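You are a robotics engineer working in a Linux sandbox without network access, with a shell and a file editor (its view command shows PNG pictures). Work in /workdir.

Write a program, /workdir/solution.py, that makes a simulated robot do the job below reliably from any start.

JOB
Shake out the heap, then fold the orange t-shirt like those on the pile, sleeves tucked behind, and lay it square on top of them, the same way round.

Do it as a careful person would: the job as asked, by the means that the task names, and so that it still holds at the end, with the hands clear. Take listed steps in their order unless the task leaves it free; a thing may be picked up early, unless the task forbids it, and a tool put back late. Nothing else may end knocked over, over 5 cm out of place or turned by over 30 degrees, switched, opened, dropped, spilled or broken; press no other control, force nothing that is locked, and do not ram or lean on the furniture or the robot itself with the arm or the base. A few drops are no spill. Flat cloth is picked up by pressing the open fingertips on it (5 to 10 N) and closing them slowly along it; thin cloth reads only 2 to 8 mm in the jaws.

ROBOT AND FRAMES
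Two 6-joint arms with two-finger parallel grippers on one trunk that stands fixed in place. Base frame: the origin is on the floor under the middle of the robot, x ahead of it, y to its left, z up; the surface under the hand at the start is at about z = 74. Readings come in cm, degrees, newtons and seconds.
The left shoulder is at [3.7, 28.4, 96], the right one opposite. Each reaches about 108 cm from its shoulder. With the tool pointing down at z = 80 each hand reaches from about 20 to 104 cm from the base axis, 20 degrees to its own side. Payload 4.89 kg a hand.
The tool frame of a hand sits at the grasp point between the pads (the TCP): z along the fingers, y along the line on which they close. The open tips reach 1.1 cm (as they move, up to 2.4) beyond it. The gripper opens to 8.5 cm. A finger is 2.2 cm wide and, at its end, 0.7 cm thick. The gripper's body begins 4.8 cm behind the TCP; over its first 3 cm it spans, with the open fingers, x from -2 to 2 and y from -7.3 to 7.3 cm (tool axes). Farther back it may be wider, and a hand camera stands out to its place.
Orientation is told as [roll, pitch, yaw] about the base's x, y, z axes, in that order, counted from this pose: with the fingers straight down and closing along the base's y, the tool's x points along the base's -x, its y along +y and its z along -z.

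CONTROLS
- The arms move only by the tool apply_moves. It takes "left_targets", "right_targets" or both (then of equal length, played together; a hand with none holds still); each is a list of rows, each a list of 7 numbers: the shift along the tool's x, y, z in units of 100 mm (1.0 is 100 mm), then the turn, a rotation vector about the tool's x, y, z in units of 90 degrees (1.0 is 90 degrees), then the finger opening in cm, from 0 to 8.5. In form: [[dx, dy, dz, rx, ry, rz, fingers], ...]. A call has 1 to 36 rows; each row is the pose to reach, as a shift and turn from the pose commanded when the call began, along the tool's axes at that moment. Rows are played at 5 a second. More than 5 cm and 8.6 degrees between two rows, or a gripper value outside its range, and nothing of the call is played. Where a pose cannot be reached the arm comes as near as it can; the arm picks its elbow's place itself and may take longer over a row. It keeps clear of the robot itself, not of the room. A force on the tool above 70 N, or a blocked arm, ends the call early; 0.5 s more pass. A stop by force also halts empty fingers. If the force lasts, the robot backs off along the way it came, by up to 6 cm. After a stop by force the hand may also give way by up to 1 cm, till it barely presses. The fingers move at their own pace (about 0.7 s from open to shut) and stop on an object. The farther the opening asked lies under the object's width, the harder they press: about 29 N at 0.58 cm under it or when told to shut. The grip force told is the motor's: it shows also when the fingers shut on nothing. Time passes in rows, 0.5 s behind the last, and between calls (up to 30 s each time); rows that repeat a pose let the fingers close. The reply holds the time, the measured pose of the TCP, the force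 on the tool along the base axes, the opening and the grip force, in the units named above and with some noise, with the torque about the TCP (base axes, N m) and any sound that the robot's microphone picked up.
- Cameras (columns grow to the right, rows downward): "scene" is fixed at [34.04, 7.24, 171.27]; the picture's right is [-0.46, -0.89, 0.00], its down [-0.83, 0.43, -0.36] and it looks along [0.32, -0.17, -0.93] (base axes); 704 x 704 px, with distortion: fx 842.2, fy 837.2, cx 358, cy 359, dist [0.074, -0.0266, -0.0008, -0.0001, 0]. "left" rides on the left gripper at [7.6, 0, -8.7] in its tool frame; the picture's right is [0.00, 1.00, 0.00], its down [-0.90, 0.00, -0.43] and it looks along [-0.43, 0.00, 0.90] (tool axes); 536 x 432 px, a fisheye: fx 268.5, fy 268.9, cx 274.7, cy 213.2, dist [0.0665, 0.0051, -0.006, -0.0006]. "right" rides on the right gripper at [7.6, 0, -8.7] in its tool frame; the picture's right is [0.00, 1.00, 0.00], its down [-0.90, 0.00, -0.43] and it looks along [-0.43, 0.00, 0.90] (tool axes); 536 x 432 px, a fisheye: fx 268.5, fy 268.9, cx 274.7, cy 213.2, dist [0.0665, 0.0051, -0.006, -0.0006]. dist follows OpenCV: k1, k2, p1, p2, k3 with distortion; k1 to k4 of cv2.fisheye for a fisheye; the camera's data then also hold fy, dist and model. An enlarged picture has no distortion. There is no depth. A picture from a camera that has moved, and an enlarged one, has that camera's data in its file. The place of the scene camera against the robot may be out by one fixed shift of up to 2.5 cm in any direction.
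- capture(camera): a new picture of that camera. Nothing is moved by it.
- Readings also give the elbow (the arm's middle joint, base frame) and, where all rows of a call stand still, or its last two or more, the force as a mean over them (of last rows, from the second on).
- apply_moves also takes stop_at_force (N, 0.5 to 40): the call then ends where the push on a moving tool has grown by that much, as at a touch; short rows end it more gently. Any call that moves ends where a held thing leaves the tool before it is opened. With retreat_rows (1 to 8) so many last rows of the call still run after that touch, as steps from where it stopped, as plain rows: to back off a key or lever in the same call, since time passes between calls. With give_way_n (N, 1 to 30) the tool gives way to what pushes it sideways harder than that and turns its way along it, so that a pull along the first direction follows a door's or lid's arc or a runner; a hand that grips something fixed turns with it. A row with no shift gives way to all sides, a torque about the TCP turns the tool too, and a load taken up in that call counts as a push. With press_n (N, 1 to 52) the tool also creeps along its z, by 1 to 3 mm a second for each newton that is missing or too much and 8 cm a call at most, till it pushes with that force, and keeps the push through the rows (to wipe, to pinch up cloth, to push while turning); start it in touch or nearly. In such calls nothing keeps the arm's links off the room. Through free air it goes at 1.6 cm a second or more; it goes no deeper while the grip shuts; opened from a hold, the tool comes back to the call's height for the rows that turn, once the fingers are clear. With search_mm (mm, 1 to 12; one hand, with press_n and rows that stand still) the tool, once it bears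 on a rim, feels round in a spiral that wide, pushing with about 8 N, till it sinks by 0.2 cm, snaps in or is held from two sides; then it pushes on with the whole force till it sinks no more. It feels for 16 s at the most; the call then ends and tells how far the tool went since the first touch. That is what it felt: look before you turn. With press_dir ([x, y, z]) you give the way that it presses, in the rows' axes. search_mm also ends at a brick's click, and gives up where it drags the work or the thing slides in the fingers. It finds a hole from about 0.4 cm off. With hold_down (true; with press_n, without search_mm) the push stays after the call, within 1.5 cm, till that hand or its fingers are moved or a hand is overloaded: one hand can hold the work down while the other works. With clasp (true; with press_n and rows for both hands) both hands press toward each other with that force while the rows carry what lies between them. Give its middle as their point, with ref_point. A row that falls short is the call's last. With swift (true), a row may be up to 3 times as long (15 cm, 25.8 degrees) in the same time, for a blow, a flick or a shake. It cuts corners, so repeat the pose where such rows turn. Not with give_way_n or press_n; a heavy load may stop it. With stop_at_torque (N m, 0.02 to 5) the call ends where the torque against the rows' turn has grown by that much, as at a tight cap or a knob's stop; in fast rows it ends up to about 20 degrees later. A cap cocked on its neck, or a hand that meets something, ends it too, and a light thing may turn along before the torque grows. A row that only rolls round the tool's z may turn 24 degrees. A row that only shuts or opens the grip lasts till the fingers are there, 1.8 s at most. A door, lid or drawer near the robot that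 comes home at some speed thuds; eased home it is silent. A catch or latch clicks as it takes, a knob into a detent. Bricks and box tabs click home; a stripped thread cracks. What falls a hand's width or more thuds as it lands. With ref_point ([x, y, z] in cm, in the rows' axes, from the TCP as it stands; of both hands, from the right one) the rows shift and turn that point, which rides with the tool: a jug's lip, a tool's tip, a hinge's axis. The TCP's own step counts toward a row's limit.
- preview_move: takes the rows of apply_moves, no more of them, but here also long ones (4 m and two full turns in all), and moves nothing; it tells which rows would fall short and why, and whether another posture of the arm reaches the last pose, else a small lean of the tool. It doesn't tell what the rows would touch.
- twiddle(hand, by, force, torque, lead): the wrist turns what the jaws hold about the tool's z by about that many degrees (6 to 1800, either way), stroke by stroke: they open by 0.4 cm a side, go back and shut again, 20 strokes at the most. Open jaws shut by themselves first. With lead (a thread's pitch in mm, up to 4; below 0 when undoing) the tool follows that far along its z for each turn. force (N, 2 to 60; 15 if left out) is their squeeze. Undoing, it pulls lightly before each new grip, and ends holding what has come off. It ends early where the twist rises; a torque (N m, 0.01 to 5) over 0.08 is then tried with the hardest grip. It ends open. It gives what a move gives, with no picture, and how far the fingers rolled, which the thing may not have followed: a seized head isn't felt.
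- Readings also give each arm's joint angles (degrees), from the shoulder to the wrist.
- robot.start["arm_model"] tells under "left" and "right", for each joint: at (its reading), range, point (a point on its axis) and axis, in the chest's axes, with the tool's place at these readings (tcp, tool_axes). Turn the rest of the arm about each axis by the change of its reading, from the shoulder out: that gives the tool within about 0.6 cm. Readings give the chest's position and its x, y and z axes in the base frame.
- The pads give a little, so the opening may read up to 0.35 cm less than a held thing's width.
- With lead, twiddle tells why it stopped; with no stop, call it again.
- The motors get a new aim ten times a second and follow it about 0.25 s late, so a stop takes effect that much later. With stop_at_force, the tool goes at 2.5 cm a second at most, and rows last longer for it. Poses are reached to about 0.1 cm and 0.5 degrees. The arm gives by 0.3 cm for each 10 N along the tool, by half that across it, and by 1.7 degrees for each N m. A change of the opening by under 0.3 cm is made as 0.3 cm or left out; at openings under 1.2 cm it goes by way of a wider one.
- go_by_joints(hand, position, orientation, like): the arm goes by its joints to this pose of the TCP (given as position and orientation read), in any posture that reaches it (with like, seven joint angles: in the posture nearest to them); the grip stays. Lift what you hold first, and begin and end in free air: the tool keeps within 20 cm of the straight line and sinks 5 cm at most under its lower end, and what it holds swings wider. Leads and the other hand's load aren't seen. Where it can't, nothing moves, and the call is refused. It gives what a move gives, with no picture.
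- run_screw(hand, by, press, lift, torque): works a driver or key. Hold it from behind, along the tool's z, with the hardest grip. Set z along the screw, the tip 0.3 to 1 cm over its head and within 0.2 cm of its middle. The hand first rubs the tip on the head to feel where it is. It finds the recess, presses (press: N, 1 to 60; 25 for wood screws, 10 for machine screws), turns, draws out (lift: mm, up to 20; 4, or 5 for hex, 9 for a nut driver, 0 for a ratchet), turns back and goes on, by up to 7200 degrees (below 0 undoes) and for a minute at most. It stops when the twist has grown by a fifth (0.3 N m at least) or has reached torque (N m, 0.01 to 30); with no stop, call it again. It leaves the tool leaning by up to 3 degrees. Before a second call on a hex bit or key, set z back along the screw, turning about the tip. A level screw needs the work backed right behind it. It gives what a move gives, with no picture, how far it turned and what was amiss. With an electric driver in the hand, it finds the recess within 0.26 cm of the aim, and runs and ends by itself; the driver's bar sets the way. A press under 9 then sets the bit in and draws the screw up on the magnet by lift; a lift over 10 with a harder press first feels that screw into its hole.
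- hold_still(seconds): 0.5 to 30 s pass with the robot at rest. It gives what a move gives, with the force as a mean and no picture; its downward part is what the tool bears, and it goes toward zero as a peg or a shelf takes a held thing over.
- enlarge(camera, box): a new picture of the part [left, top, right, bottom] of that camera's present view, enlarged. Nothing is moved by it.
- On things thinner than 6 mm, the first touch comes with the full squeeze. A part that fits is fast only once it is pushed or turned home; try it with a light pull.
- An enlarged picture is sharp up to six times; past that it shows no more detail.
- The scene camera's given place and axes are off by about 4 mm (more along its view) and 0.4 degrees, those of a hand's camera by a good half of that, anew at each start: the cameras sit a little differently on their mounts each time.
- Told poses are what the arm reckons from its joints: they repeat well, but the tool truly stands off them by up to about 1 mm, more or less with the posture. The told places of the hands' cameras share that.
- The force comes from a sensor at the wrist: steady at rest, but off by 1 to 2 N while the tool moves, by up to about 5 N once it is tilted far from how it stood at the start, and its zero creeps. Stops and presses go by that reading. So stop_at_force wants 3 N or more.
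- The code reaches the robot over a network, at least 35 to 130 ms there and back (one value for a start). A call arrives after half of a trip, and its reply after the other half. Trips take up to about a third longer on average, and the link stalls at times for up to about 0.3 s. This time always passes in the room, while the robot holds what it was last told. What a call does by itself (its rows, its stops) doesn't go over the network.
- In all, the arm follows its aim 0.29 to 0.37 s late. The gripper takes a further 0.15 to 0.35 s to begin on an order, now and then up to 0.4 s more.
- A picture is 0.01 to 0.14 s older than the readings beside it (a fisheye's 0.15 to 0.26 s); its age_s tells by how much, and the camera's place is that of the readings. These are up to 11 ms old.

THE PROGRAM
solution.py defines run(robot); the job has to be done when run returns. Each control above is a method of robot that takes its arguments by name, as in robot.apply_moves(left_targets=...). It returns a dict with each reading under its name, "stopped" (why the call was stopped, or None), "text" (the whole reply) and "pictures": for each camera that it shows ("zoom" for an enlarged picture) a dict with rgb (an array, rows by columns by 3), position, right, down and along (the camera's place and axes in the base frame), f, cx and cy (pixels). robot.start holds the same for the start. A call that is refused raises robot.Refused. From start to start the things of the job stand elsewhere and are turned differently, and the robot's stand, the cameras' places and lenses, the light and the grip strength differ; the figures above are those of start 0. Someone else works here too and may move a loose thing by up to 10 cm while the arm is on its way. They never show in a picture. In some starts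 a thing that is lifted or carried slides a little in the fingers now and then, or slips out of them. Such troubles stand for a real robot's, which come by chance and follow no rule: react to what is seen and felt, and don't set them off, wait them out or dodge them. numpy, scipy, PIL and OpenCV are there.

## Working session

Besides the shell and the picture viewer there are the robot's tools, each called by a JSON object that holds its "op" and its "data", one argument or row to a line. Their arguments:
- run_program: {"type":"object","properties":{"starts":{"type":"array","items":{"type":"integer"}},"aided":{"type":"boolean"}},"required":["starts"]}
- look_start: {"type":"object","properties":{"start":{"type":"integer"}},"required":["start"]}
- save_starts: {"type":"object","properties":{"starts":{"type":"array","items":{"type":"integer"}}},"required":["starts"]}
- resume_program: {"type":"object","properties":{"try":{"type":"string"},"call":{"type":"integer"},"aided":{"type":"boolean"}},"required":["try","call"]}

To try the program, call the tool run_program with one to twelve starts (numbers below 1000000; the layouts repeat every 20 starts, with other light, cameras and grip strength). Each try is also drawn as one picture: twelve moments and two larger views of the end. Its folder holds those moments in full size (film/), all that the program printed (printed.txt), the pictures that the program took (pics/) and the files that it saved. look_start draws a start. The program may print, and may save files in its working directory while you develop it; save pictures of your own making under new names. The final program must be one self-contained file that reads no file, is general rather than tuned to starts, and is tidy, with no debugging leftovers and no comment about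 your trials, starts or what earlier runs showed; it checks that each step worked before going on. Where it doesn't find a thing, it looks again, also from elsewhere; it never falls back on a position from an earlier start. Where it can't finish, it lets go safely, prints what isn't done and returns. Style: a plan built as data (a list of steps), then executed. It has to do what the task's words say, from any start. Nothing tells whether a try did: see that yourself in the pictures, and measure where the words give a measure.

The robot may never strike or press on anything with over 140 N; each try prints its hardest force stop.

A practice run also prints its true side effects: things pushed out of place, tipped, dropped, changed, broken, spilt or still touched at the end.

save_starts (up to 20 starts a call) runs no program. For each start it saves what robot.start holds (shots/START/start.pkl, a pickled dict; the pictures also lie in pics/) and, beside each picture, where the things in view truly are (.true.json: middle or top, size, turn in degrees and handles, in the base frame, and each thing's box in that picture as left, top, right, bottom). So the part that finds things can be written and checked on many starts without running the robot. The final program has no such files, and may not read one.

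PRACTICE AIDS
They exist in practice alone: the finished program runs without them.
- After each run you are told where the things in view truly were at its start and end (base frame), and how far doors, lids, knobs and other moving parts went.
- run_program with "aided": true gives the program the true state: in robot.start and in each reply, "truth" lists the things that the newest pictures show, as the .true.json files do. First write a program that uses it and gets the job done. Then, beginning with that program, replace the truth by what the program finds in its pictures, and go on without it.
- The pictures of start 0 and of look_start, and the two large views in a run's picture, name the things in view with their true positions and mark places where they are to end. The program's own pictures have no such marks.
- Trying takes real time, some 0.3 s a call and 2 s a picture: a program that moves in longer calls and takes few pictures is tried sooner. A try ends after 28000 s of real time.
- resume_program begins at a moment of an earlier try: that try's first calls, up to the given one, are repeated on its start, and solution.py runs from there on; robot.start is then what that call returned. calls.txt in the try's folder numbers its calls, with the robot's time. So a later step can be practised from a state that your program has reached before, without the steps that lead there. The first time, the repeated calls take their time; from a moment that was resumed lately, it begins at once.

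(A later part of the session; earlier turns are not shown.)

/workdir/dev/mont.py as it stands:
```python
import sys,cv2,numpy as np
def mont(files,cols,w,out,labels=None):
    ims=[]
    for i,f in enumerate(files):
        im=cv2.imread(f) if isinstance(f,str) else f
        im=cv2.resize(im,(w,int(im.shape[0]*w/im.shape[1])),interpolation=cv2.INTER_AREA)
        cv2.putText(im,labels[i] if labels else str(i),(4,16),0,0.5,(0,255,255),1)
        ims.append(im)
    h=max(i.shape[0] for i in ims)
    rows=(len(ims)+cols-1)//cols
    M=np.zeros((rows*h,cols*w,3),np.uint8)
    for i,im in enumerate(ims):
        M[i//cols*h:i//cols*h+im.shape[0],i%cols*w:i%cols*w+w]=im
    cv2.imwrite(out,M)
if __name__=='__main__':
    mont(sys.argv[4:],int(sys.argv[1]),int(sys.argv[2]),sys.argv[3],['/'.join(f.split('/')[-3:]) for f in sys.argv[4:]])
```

View /workdir/dev/m_left.png

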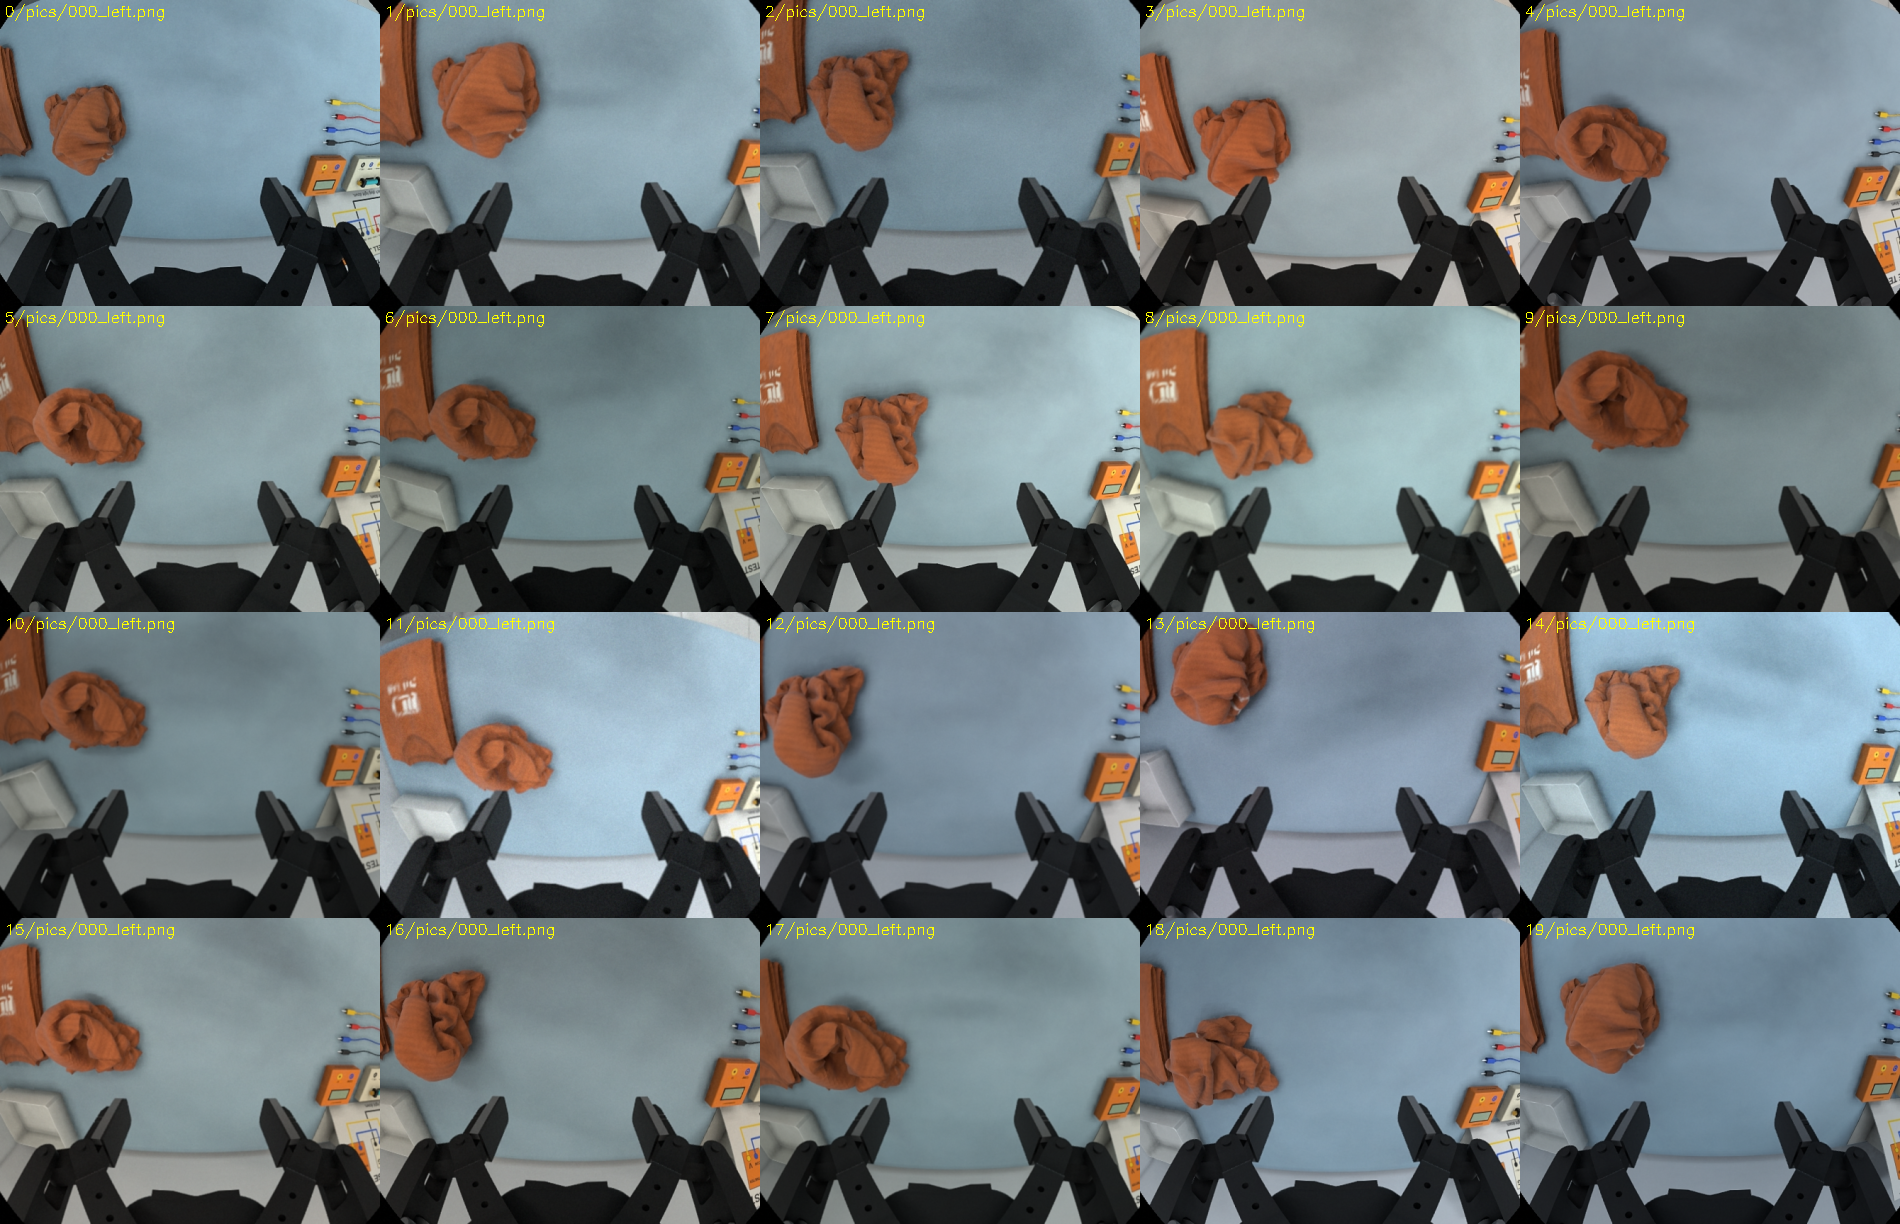

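```bash
cd /workdir; pip list 2>/dev/null; which gcc g++ cc clang rustc go; python3 --version
cat > dev/lib0.py <<'E'
import time, pickle
import numpy as np, cv2
from scipy.spatial.transform import Rotation as Rot, Slerp

DOWN = np.diag([-1.0, 1.0, -1.0])
HANDS = ("left", "right")

def ori(roll=0, pitch=0, yaw=0):
    return Rot.from_euler("xyz", [roll, pitch, yaw], degrees=True).as_matrix() @ DOWN

class Arms:
    def __init__(self, robot):
        self.robot = robot
        self.last = robot.start
        self.grip = {h: (0.0 if self.last[h + "_opening"] < 2.5 and self.last[h+"_gripper_force"]>5 else min(8.5,self.last[h + "_opening"])) for h in HANDS}
        self.n = 0
        self.t0 = time.time()
    def pos(self, h): return np.array(self.last[h + "_position"], float)
    def rot(self, h): return ori(*self.last[h + "_orientation"])
    def play(self, tracks, **kw):
        n = len(next(iter(tracks.values())))
        for i in range(0, n, 36):
            args = {}
            for h, tr in tracks.items():
                p0, r0 = self.pos(h), self.rot(h)
                args[h + "_targets"] = [[*map(float, r0.T @ (p - p0) / 10), *map(float, Rot.from_matrix(r0.T @ r).as_rotvec(degrees=True) / 90), float(g)] for p, r, g in tr[i:i + 36]]
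                self.grip[h] = tr[i:i + 36][-1][2]
            t=time.time(); c=self.last['clock']
            self.last = self.robot.apply_moves(**args, **kw)
            print('  call rows',len(tr[i:i+36]),'clock %.1f (+%.1f) real %.1f'%(self.last['clock'],self.last['clock']-c,time.time()-t), [(h,self.last[h+'_position'],self.last[h+'_opening'],self.last[h+'_wrist_force']) for h in tracks], self.last['stopped'], list(self.last.get('pictures',{})))
            if self.last["stopped"]:
                break
        return self.last
    def move(self, step=4.8, turn=8.2, **kw):
        """left=[(pos, rot, grip), ...]"""
        ways = {h: kw.pop(h) for h in HANDS if h in kw}
        cur = {h: (self.pos(h), self.rot(h), self.grip[h]) for h in ways}
        tracks = {h: [] for h in ways}
        for k in range(max(map(len, ways.values()))):
            nxt = {}
            n = 1
            for h, w in ways.items():
                t = w[k] if k < len(w) else cur[h]
                nxt[h] = tuple(c if v is None else np.asarray(v, float) for c, v in zip(cur[h], t))
                ang = np.degrees(Rot.from_matrix(cur[h][1].T @ nxt[h][1]).magnitude())
                n = max(n, int(np.ceil(np.linalg.norm(nxt[h][0] - cur[h][0]) / step)), int(np.ceil(ang / turn)))
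            for h in ways:
                rv = Rot.from_matrix(cur[h][1].T @ nxt[h][1]).as_rotvec()
                for i in range(1, n + 1):
                    s = i / n
                    tracks[h].append((cur[h][0] + s * (nxt[h][0] - cur[h][0]), cur[h][1] @ Rot.from_rotvec(rv * s).as_matrix(), cur[h][2] + s * (nxt[h][2] - cur[h][2])))
            cur = nxt
        return self.play(tracks, **kw)
    def snap(self, cam, name=None, box=None):
        t=time.time()
        r = self.robot.capture(camera=cam) if box is None else self.robot.enlarge(camera=cam, box=box)
        p = r["pictures"][cam if box is None else "zoom"]
        self.n += 1
        name = name or "s%02d" % self.n
        p = dict(p); p['truth'] = r.get('truth'); p['text']=r['text']
        pickle.dump(p, open(name + ".pkl", "wb"))
        sh=[t for t in (r.get('truth') or []) if isinstance(t,dict) and t.get('name')=='orange t-shirt']
        print('snap', name, cam, 'real %.1f'%(time.time()-t), sh)
        return p
E
cat > dev/e1.py <<'E'
def run(robot):
    a = Arms(robot)
    print(robot.start.get('truth'))
    a.move(left=[((52,30,135),ori(0,20,0),8.5)], right=[((52,-35,135),ori(0,20,0),8.5)])
    print(a.last['text'])
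    a.snap('left'); a.snap('right'); a.snap('scene'); a.snap('scene',box=[270,320,510,560]); a.snap('scene',box=[500,190,704,394]); a.snap('right',box=[180,100,340,260])
    a.move(left=[((58,-5,100),ori(),8.5),((58,-5,84),None,None)], right=[((55,-50,115),ori(0,-60,90),8.5)])
    a.move(left=[(None,None,0)])
    a.move(left=[((58,0,120),ori(),0),((55,15,160),ori(0,-80,-30),0)])
    print(a.last['text'])
    a.snap('right'); a.snap('scene'); a.snap('left')
    print(robot.hold_still(seconds=1)['text'])
E
cat dev/lib0.py dev/e1.py > solution.py
```

```text
Python 3.13.15
which: no gcc in (/usr/local/sbin:/usr/local/bin:/usr/sbin:/usr/bin:/sbin:/bin)
which: no g++ in (/usr/local/sbin:/usr/local/bin:/usr/sbin:/usr/bin:/sbin:/bin)
which: no cc in (/usr/local/sbin:/usr/local/bin:/usr/sbin:/usr/bin:/sbin:/bin)
which: no clang in (/usr/local/sbin:/usr/local/bin:/usr/sbin:/usr/bin:/sbin:/bin)
which: no rustc in (/usr/local/sbin:/usr/local/bin:/usr/sbin:/usr/bin:/sbin:/bin)
which: no go in (/usr/local/sbin:/usr/local/bin:/usr/sbin:/usr/bin:/sbin:/bin)
```

{"op": "run_program", "data": {
  "starts": [0],
  "aided": true
}}

```text
start 0: the program ran to its end; ended at 13 s after 14 calls; force stops 0; side effects: none; picture: runs/002_start0/film.png
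truly, at the start (base frame, cm): orange t-shirt middle [58.2, -6.7, 78.4], its own corners (two of the hem, then the upper outer ends) [[48.8, -7.5, 74.4], [59.2, -4.9, 74.2], [50.2, -19.3, 75.2], [51.3, -0.8, 74.1]], the middle of its top edge [69.1, -9.9, 74.5], 12% lying open; folded orange t-shirt middle [50.4, -45.7, 76.9], turned -88.0 degrees; folded orange t-shirt middle [52.0, -45.1, 74.9], turned -90.0 degrees; white shirt tub middle [88.6, -44.2, 78.2], turned -90.0 degrees
truly, at the end (base frame, cm): orange t-shirt middle [58.2, -6.7, 78.4], its own corners (two of the hem, then the upper outer ends) [[48.8, -7.5, 74.4], [59.2, -4.9, 74.2], [50.2, -19.3, 75.2], [51.3, -0.8, 74.1]], the middle of its top edge [69.1, -9.9, 74.5], 12% lying open
 0.0
left_gripper_force: 22.3
left_joint angles: [3.6, -11.1, 0.0, 75.7, 143.3, 64.0, -5.4]
left_elbow: [-2.2, 41.81, 137.7]
right_position: [53.27, -40.58, 125.8]
right_orientation: [18.1, -15.6, 36.8]
right_wrist_force: [-0.1, 1.7, -0.6]
right_moment: [-0.13, -0.05, 0.0]
right_opening: 8.51
right_gripper_force: 0.2
right_joint angles: [-26.5, -2.4, 0.0, 75.7, 63.3, 68.4, -67.7]
right_elbow: [4.69, -40.62, 138.51]
left joints allow a turn about the tool's z of: [170.0, -180.0]
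chest position: [-0.01, -0.02, 96.0]
chest axes: [[1.0, 0.0001, 0.0], [-0.0001, 1.0, 0.0001], [0.0, -0.0001, 1.0]]
hardest press of base, trunk or arm so far: 31 N
stops so far: 1
snap s07 right real 1.4 [{'name': 'orange t-shirt', 'centre': [58.2, -6.7, 78.4], 'corners': [[49.1, 0.4, 74.3], [51.6, -21.2, 74.7], [69.1, -13.9, 75.0], [64.5, 0.8, 80.1]], 'top_z': 88.4, 'own_corners': [[48.8, -7.5, 74.4], [59.2, -4.9, 74.2], [50.2, -19.3, 75.2], [51.3, -0.8, 74.1]], 'lies_open': 0.12, 'neck': [69.1, -9.9, 74.5]}]
snap s08 scene real 1.0 [{'name': 'orange t-shirt', 'centre': [58.2, -6.7, 78.4], 'corners': [[49.1, 0.4, 74.3], [51.6, -21.2, 74.7], [69.1, -13.9, 75.0], [64.5, 0.8, 80.1]], 'top_z': 88.4, 'own_corners': [[48.8, -7.5, 74.4], [59.2, -4.9, 74.2], [50.2, -19.3, 75.2], [51.3, -0.8, 74.1]], 'lies_open': 0.12, 'neck': [69.1, -9.9, 74.5]}]
snap s09 left real 0.8 [{'name': 'orange t-shirt', 'centre': [58.2, -6.7, 78.4], 'corners': [[49.1, 0.4, 74.3], [51.6, -21.2, 74.7], [69.1, -13.9, 75.0], [64.5, 0.8, 80.1]], 'top_z': 88.4, 'own_corners': [[48.8, -7.5, 74.4], [59.2, -4.9, 74.2], [50.2, -19.3, 75.2], [51.3, -0.8, 74.1]], 'lies_open': 0.12, 'neck': [69.1, -9.9, 74.5]}]
clock: 12.6
left_position: [54.91, 14.85, 160.01]
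left_orientation: [1.0, -79.9, -31.2]
left_wrist_force: [-0.5, -6.5, 0.9]
left_mean force: [-0.27, -6.51, 0.85]
left_moment: [0.3, 0.17, 0.79]
left_opening: 0.0
left_gripper_force: 22.5
left_joint angles: [3.5, -11.1, 0.0, 75.8, 143.4, 63.8, -5.2]
left_elbow: [-2.2, 41.81, 137.7]
right_position: [53.28, -40.57, 125.8]
right_orientation: [18.1, -15.6, 36.8]
right_wrist_force: [-0.3, 1.8, -0.6]
right_mean force: [-0.34, 1.83, -0.49]
right_moment: [-0.16, -0.06, 0.0]
right_opening: 8.51
right_gripper_force: 0.1
right_joint angles: [-26.4, -2.4, 0.0, 75.7, 63.2, 68.4, -67.7]
right_elbow: [4.69, -40.62, 138.51]
chest position: [-0.01, -0.01, 96.0]
chest axes: [[1.0, 0.0, 0.0], [0.0, 1.0, 0.0], [0.0, 0.0, 1.0]]
hardest press of base, trunk or arm so far: 31 N
stops so far: 1
```

```bash
cd /workdir; ls -R runs/002_start0; cut -c1-260 runs/002_start0/printed.txt | head -60; cat runs/002_start0/calls.txt | cut -c1-400
```

```text
runs/002_start0:
calls.txt
film
film.png
pics
printed.txt
s01.pkl
s02.pkl
s03.pkl
s04.pkl
s05.pkl
s06.pkl
s07.pkl
s08.pkl
s09.pkl
solution.py

runs/002_start0/film:
00_0s.png
01_0s.png
02_2s.png
03_2s.png
04_2s.png
05_7s.png
06_7s.png
07_11s.png
08_11s.png
09_11s.png
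10_13s.png
11_13s.png

runs/002_start0/pics:
000_left.json
000_left.png
000_right.json
000_right.png
000_scene.json
000_scene.png
002_left.json
002_left.png
003_right.json
003_right.png
004_scene.json
004_scene.png
005_zoom.json
005_zoom.png
006_zoom.json
006_zoom.png
007_zoom.json
007_zoom.png
012_right.json
012_right.png
013_scene.json
013_scene.png
014_left.json
014_left.png
[{'name': 'orange t-shirt', 'centre': [58.2, -6.7, 78.4], 'corners': [[49.1, 0.4, 74.3], [51.6, -21.2, 74.7], [69.1, -13.9, 75.0], [64.5, 0.8, 80.1]], 'top_z': 88.4, 'own_corners': [[48.8, -7.5, 74.4], [59.2, -4.9, 74.2], [50.2, -19.3, 75.2], [51.3, -0.8, 74.1
  call rows 7 clock 2.1 (+2.1) real 1.0 [('left', [52.03, 29.92, 135.05], 8.51, [1.1, 2.8, -0.4]), ('right', [51.99, -34.97, 134.95], 8.51, [-0.5, 0.6, 0.5])] None []
clock: 2.1
left_position: [52.03, 29.92, 135.05]
left_orientation: [0.1, 19.6, 0.0]
left_wrist_force: [1.1, 2.8, -0.4]
left_moment: [-0.38, 0.16, 0.12]
left_opening: 8.51
left_gripper_force: 0.0
left_joint angles: [-1.4, 19.8, 0.0, 30.1, 30.3, 90.6, -1.3]
left_elbow: [20.39, 41.62, 136.0]
right_position: [51.99, -34.97, 134.95]
right_orientation: [0.0, 19.6, 0.1]
right_wrist_force: [-0.5, 0.6, 0.5]
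right_moment: [-0.07, -0.1, 0.03]
right_opening: 8.51
right_gripper_force: 0.0
right_joint angles: [-6.8, 17.7, 0.0, 33.4, 31.7, 92.3, -6.5]
right_elbow: [18.9, -42.81, 136.49]
left joints allow a turn about the tool's z of: [170.0, -170.0]
right joints allow a turn about the tool's z of: [180.0, -160.0]
chest position: [-0.0, -0.01, 96.0]
chest axes: [[1.0, 0.0, -0.0001], [0.0, 1.0, 0.0001], [0.0001, -0.0001, 1.0]]
snap s01 left real 1.4 [{'name': 'orange t-shirt', 'centre': [58.2, -6.7, 78.4], 'corners': [[49.1, 0.4, 74.3], [51.6, -21.2, 74.7], [69.1, -13.9, 75.0], [64.5, 0.8, 80.1]], 'top_z': 88.4, 'own_corners': [[48.8, -7.5, 74.4], [59.2, -4.9, 74.2], [50.2, -19.3, 7
snap s02 right real 0.9 [{'name': 'orange t-shirt', 'centre': [58.2, -6.7, 78.4], 'corners': [[49.1, 0.4, 74.3], [51.6, -21.2, 74.7], [69.1, -13.9, 75.0], [64.5, 0.8, 80.1]], 'top_z': 88.4, 'own_corners': [[48.8, -7.5, 74.4], [59.2, -4.9, 74.2], [50.2, -19.3, 
snap s03 scene real 1.0 [{'name': 'orange t-shirt', 'centre': [58.2, -6.7, 78.4], 'corners': [[49.1, 0.4, 74.3], [51.6, -21.2, 74.7], [69.1, -13.9, 75.0], [64.5, 0.8, 80.1]], 'top_z': 88.4, 'own_corners': [[48.8, -7.5, 74.4], [59.2, -4.9, 74.2], [50.2, -19.3, 
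snap s04 scene real 1.0 [{'name': 'orange t-shirt', 'centre': [58.2, -6.7, 78.4], 'corners': [[49.1, 0.4, 74.3], [51.6, -21.2, 74.7], [69.1, -13.9, 75.0], [64.5, 0.8, 80.1]], 'top_z': 88.4, 'own_corners': [[48.8, -7.5, 74.4], [59.2, -4.9, 74.2], [50.2, -19.3, 
snap s05 scene real 0.9 [{'name': 'orange t-shirt', 'centre': [58.2, -6.7, 78.4], 'corners': [[49.1, 0.4, 74.3], [51.6, -21.2, 74.7], [69.1, -13.9, 75.0], [64.5, 0.8, 80.1]], 'top_z': 88.4, 'own_corners': [[48.8, -7.5, 74.4], [59.2, -4.9, 74.2], [50.2, -19.3, 
snap s06 right real 0.8 [{'name': 'orange t-shirt', 'centre': [58.2, -6.7, 78.4], 'corners': [[49.1, 0.4, 74.3], [51.6, -21.2, 74.7], [69.1, -13.9, 75.0], [64.5, 0.8, 80.1]], 'top_z': 88.4, 'own_corners': [[48.8, -7.5, 74.4], [59.2, -4.9, 74.2], [50.2, -19.3, 
  call rows 18 clock 5.5 (+3.4) real 1.6 [('left', [54.69, 13.58, 118.53], 8.51, [1.0, 1.6, -0.2]), ('right', [53.28, -40.6, 125.76], 8.51, [0.0, 0.9, -1.1])] stopped in row 9 (right hand): the arm was blocked (forearm on something outside); the commanded pose
  call rows 1 clock 7.4 (+1.9) real 0.9 [('left', [54.69, 13.59, 118.54], 0.0, [0.9, 1.8, -0.1])] None []
  call rows 14 clock 10.9 (+3.5) real 2.5 [('left', [54.89, 14.85, 160.08], 0.0, [-0.5, -6.4, 0.5])] None []
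clock: 10.9
left_position: [54.89, 14.85, 160.08]
left_orientation: [2.1, -79.8, -32.1]
left_wrist_force: [-0.5, -6.4, 0.5]
left_moment: [0.25, 0.1, 0.77]
left_opening: 0.0
left_gripper_force: 22.3
left_joint angles: [3.6, -11.1, 0.0, 75.7, 143.3, 64.0, -5.4]
left_elbow: [-2.2, 41.81, 137.7]
right_position: [53.27, -40.58, 125.8]
right_orientation: [18.1, -15.6, 36.8]
right_wrist_force: [-0.1, 1.7, -0.6]
right_moment: [-0.13, -0.05, 0.0]
right_opening: 8.51
right_gripper_force: 0.2
right_joint angles: [-26.5, -2.4, 0.0, 75.7, 63.3, 68.4, -67.7]
right_elbow: [4.69, -40.62, 138.51]
left joints allow a turn about the tool's z of: [170.0, -180.0]
chest position: [-0.01, -0.02, 96.0]
chest axes: [[1.0, 0.0001, 0.0], [-0.0001, 1.0, 0.0001], [0.0, -0.0001, 1.0]]
hardest press of base, trunk or arm so far: 31 N
stops so far: 1
snap s07 right real 1.4 [{'name': 'orange t-shirt', 'centre': [58.2, -6.7, 78.4], 'corners': [[49.1, 0.4, 74.3], [51.6, -21.2, 74.7], [69.1, -13.9, 75.0], [64.5, 0.8, 80.1]], 'top_z': 88.4, 'own_corners': [[48.8, -7.5, 74.4], [59.2, -4.9, 74.2], [50.2, -19.3, 
snap s08 scene real 1.0 [{'name': 'orange t-shirt', 'centre': [58.2, -6.7, 78.4], 'corners': [[49.1, 0.4, 74.3], [51.6, -21.2, 74.7], [69.1, -13.9, 75.0], [64.5, 0.8, 80.1]], 'top_z': 88.4, 'own_corners': [[48.8, -7.5, 74.4], [59.2, -4.9, 74.2], [50.2, -19.3, 
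snap s09 left real 0.8 [{'name': 'orange t-shirt', 'centre': [58.2, -6.7, 78.4], 'corners': [[49.1, 0.4, 74.3], [51.6, -21.2, 74.7], [69.1, -13.9, 75.0], [64.5, 0.8, 80.1]], 'top_z': 88.4, 'own_corners': [[48.8, -7.5, 74.4], [59.2, -4.9, 74.2], [50.2, -19.3, 7
clock: 12.6
left_position: [54.91, 14.85, 160.01]
left_orientation: [1.0, -79.9, -31.2]
1 2.1 s apply_moves
2 2.1 s capture
3 2.2 s capture
4 2.3 s capture
5 2.4 s enlarge
6 2.4 s enlarge
7 2.5 s enlarge
8 5.5 s apply_moves
9 7.4 s apply_moves
10 10.9 s apply_moves
11 10.9 s capture
12 11.0 s capture
13 11.1 s capture
14 12.6 s hold_still
```

View /workdir/runs/002_start0/film.png

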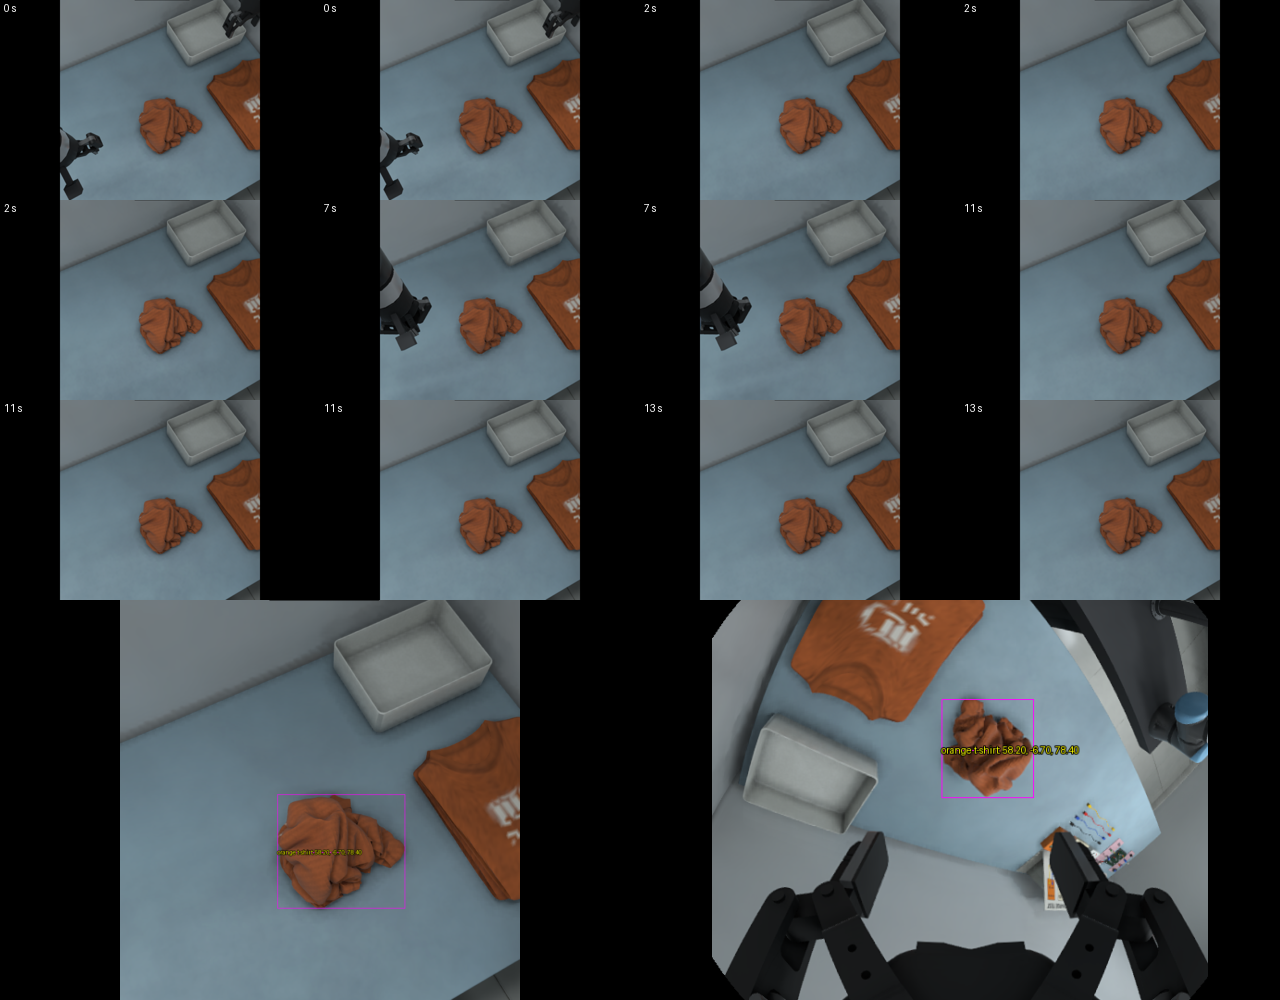

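```bash
cd /workdir; python3 dev/mont.py 3 640 dev/m.png runs/002_start0/pics/00{2_left,3_right,5_zoom,6_zoom,7_zoom}.png runs/002_start0/pics/014_left.png; cat runs/002_start0/pics/007_zoom.json; cat runs/002_start0/pics/005_zoom.json; python3 -c "
import cv2
for f in ['005','006','007']: print(cv2.imread(f'runs/002_start0/pics/{f}_zoom.png').shape)"; grep "stopped in" runs/002_start0/printed.txt
```

```text
{"position": [47.75, -34.83, 145.61], "right": [-0.0029, 1.0, 0.0015], "down": [0.9954, 0.0027, 0.096], "along": [0.096, 0.0018, -0.9954], "f": 833.1, "cx": 319.3, "cy": 383.1, "age_s": 0.225}{"position": [34.04, 7.24, 171.27], "right": [-0.4608, -0.8875, 0.0], "down": [-0.8279, 0.4298, -0.3603], "along": [0.3198, -0.166, -0.9328], "f": 2463.5, "cx": 258.8, "cy": 114.7, "age_s": 0.046}(704, 704, 3)
(704, 704, 3)
(536, 536, 3)
  call rows 18 clock 5.5 (+3.4) real 1.6 [('left', [54.69, 13.58, 118.53], 8.51, [1.0, 1.6, -0.2]), ('right', [53.28, -40.6, 125.76], 8.51, [0.0, 0.9, -1.1])] stopped in row 9 (right hand): the arm was blocked (forearm on something outside); the commanded pose is now the measured one []
```

View /workdir/dev/m.png

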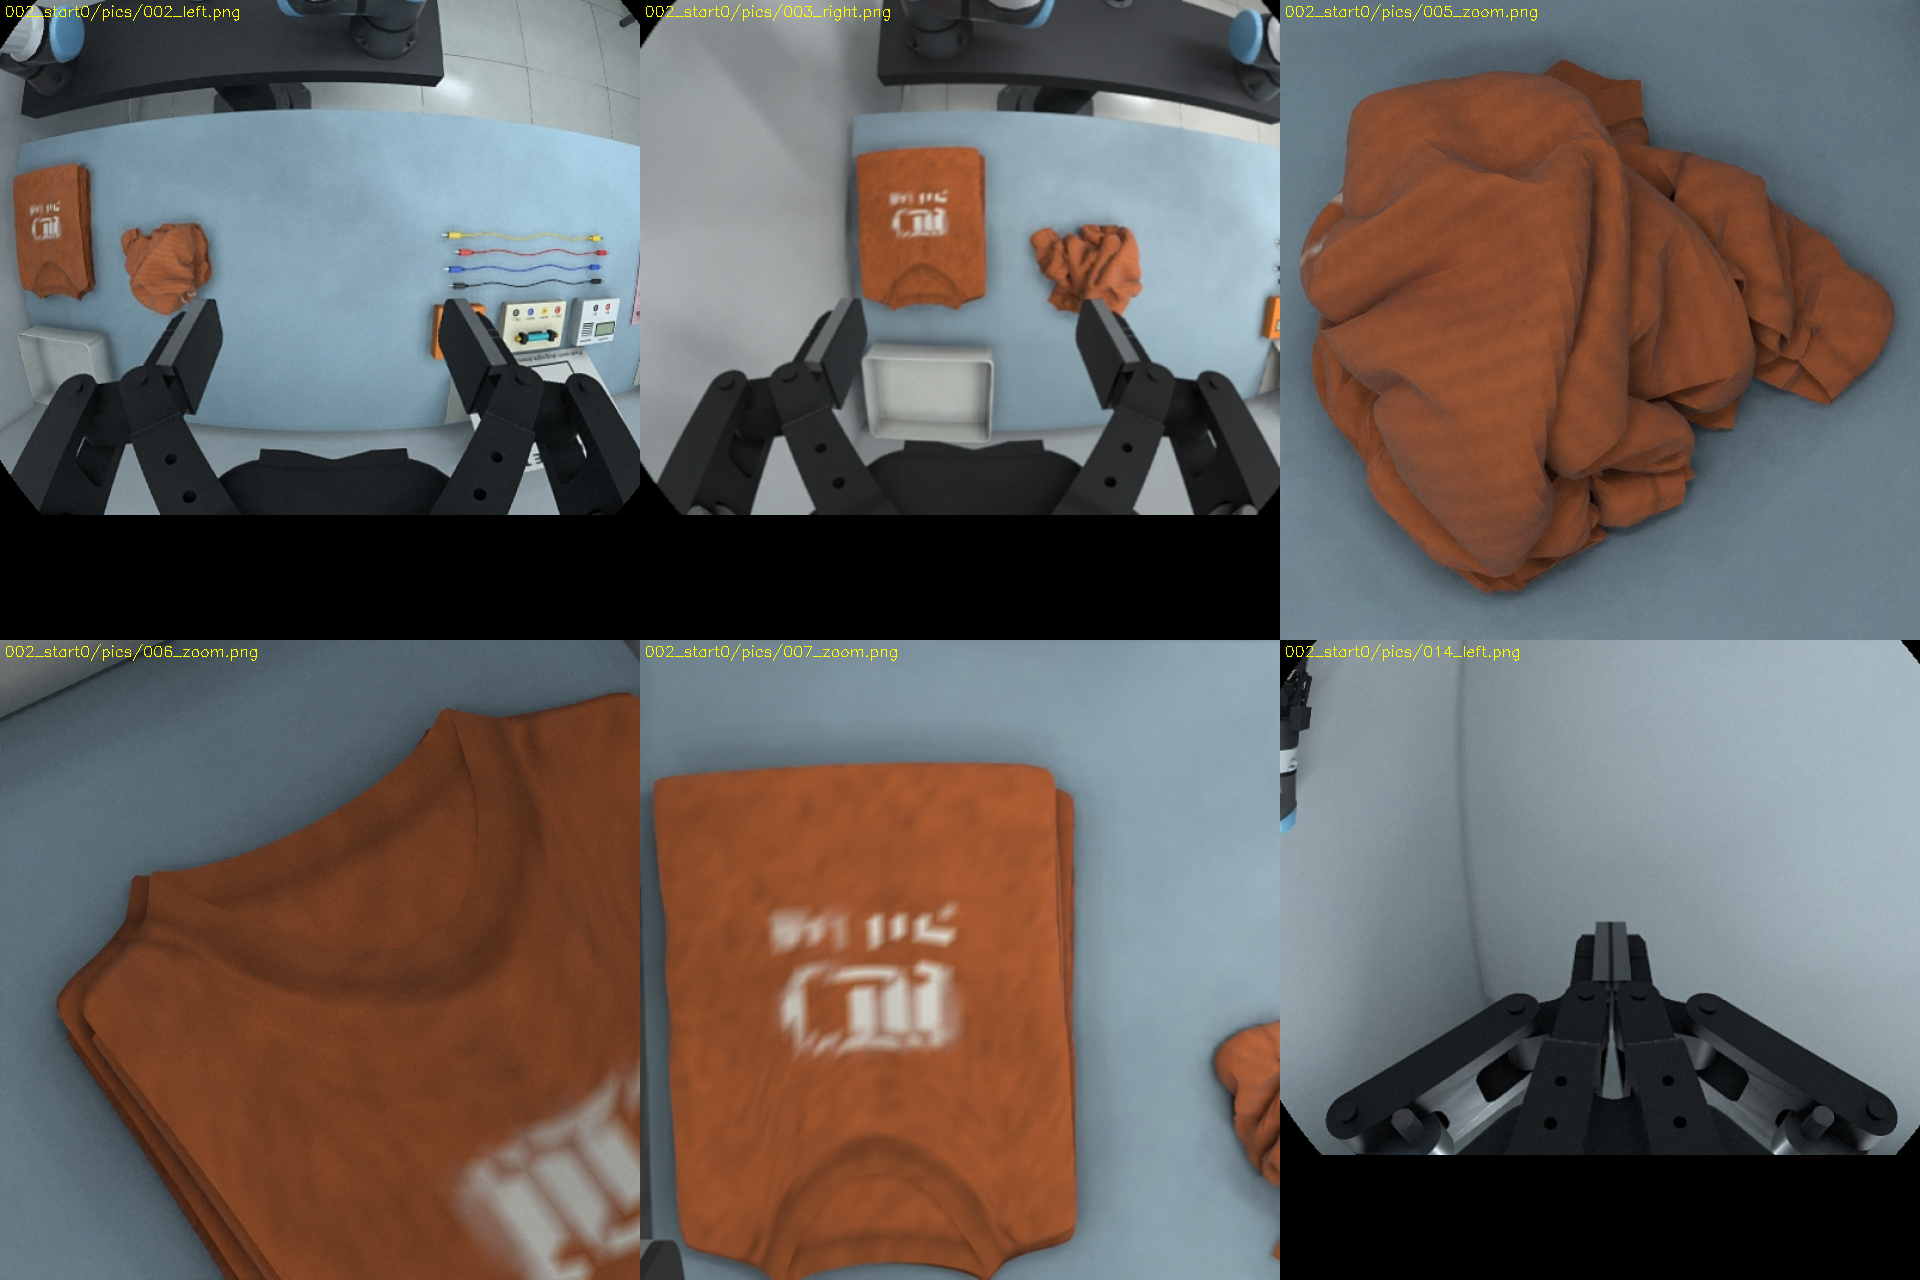

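```bash
cd /workdir; cat > dev/vis.py <<'E'
import numpy as np, cv2, pickle, json
def load(f):
    if f.endswith('.pkl'): return pickle.load(open(f,'rb'))
    p=json.load(open(f[:-4]+'.json')); p['rgb']=cv2.imread(f)[:,:,::-1].copy()
    for k in ['position','right','down','along']: p[k]=np.array(p[k])
    return p
def project(p, P):
    d=np.asarray(P,float)-p['position']
    x,y,z=d@p['right'],d@p['down'],d@p['along']
    m=p.get('model')
    if m=='fisheye':
        r=np.hypot(x,y)+1e-9; t=np.arctan2(r,z); k=p['dist']
        td=t*(1+k[0]*t**2+k[1]*t**4+k[2]*t**6+k[3]*t**8); td=np.where(t<1.3,td,9)
        u,v=x/r*td,y/r*td
    else:
        z=np.maximum(z,1e-3); u,v=x/z,y/z
        if m:
            k=p['dist']; r2=np.minimum(u*u+v*v,1); s=1+k[0]*r2+k[1]*r2**2+k[4]*r2**3
            u,v=u*s+2*k[2]*u*v+k[3]*(r2+2*u*u), v*s+k[2]*(r2+2*v*v)+2*k[3]*u*v
    return np.stack([p['f']*u+p['cx'],p.get('fy',p['f'])*v+p['cy']],-1)
def ortho(p,z=74,xr=(5,115),yr=(-85,95),s=5):
    X,Y=np.meshgrid(np.arange(xr[1],xr[0],-1/s),np.arange(yr[1],yr[0],-1/s),indexing='ij')
    uv=project(p,np.stack([X,Y,0*X+z],-1)).astype(np.float32)
    return cv2.remap(p['rgb'],uv[...,0],uv[...,1],cv2.INTER_LINEAR)
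def grid(im,xr=(5,115),yr=(-85,95),s=5):
    im=np.ascontiguousarray(im[:,:,::-1])
    for x in range(-100,200,10):
        for y in range(-100,200,10):
            cv2.circle(im,(int((yr[1]-y)*s),int((xr[1]-x)*s)),1,(0,255,255),-1)
        cv2.putText(im,str(x),(0,int((xr[1]-x)*s)+4),0,.35,(0,255,255))
        cv2.putText(im,str(x),(int((yr[1]-x)*s)-8,10),0,.35,(0,255,255))
    return im
E
cd dev; python3 -c "
from vis import *; from mont import mont
ims=[grid(ortho(load('../runs/002_start0/pics/'+f))) for f in ['002_left.png','003_right.png']]
for i in [16,3,19,5]:
    s=pickle.load(open(f'../shots/{i}/start.pkl','rb'))['pictures']
    L,R=ortho(s['left']),ortho(s['right']); L[:,550:]=R[:,550:]; ims.append(grid(L))
mont(ims,2,900,'m.png')"
```

```text
(no output)
```

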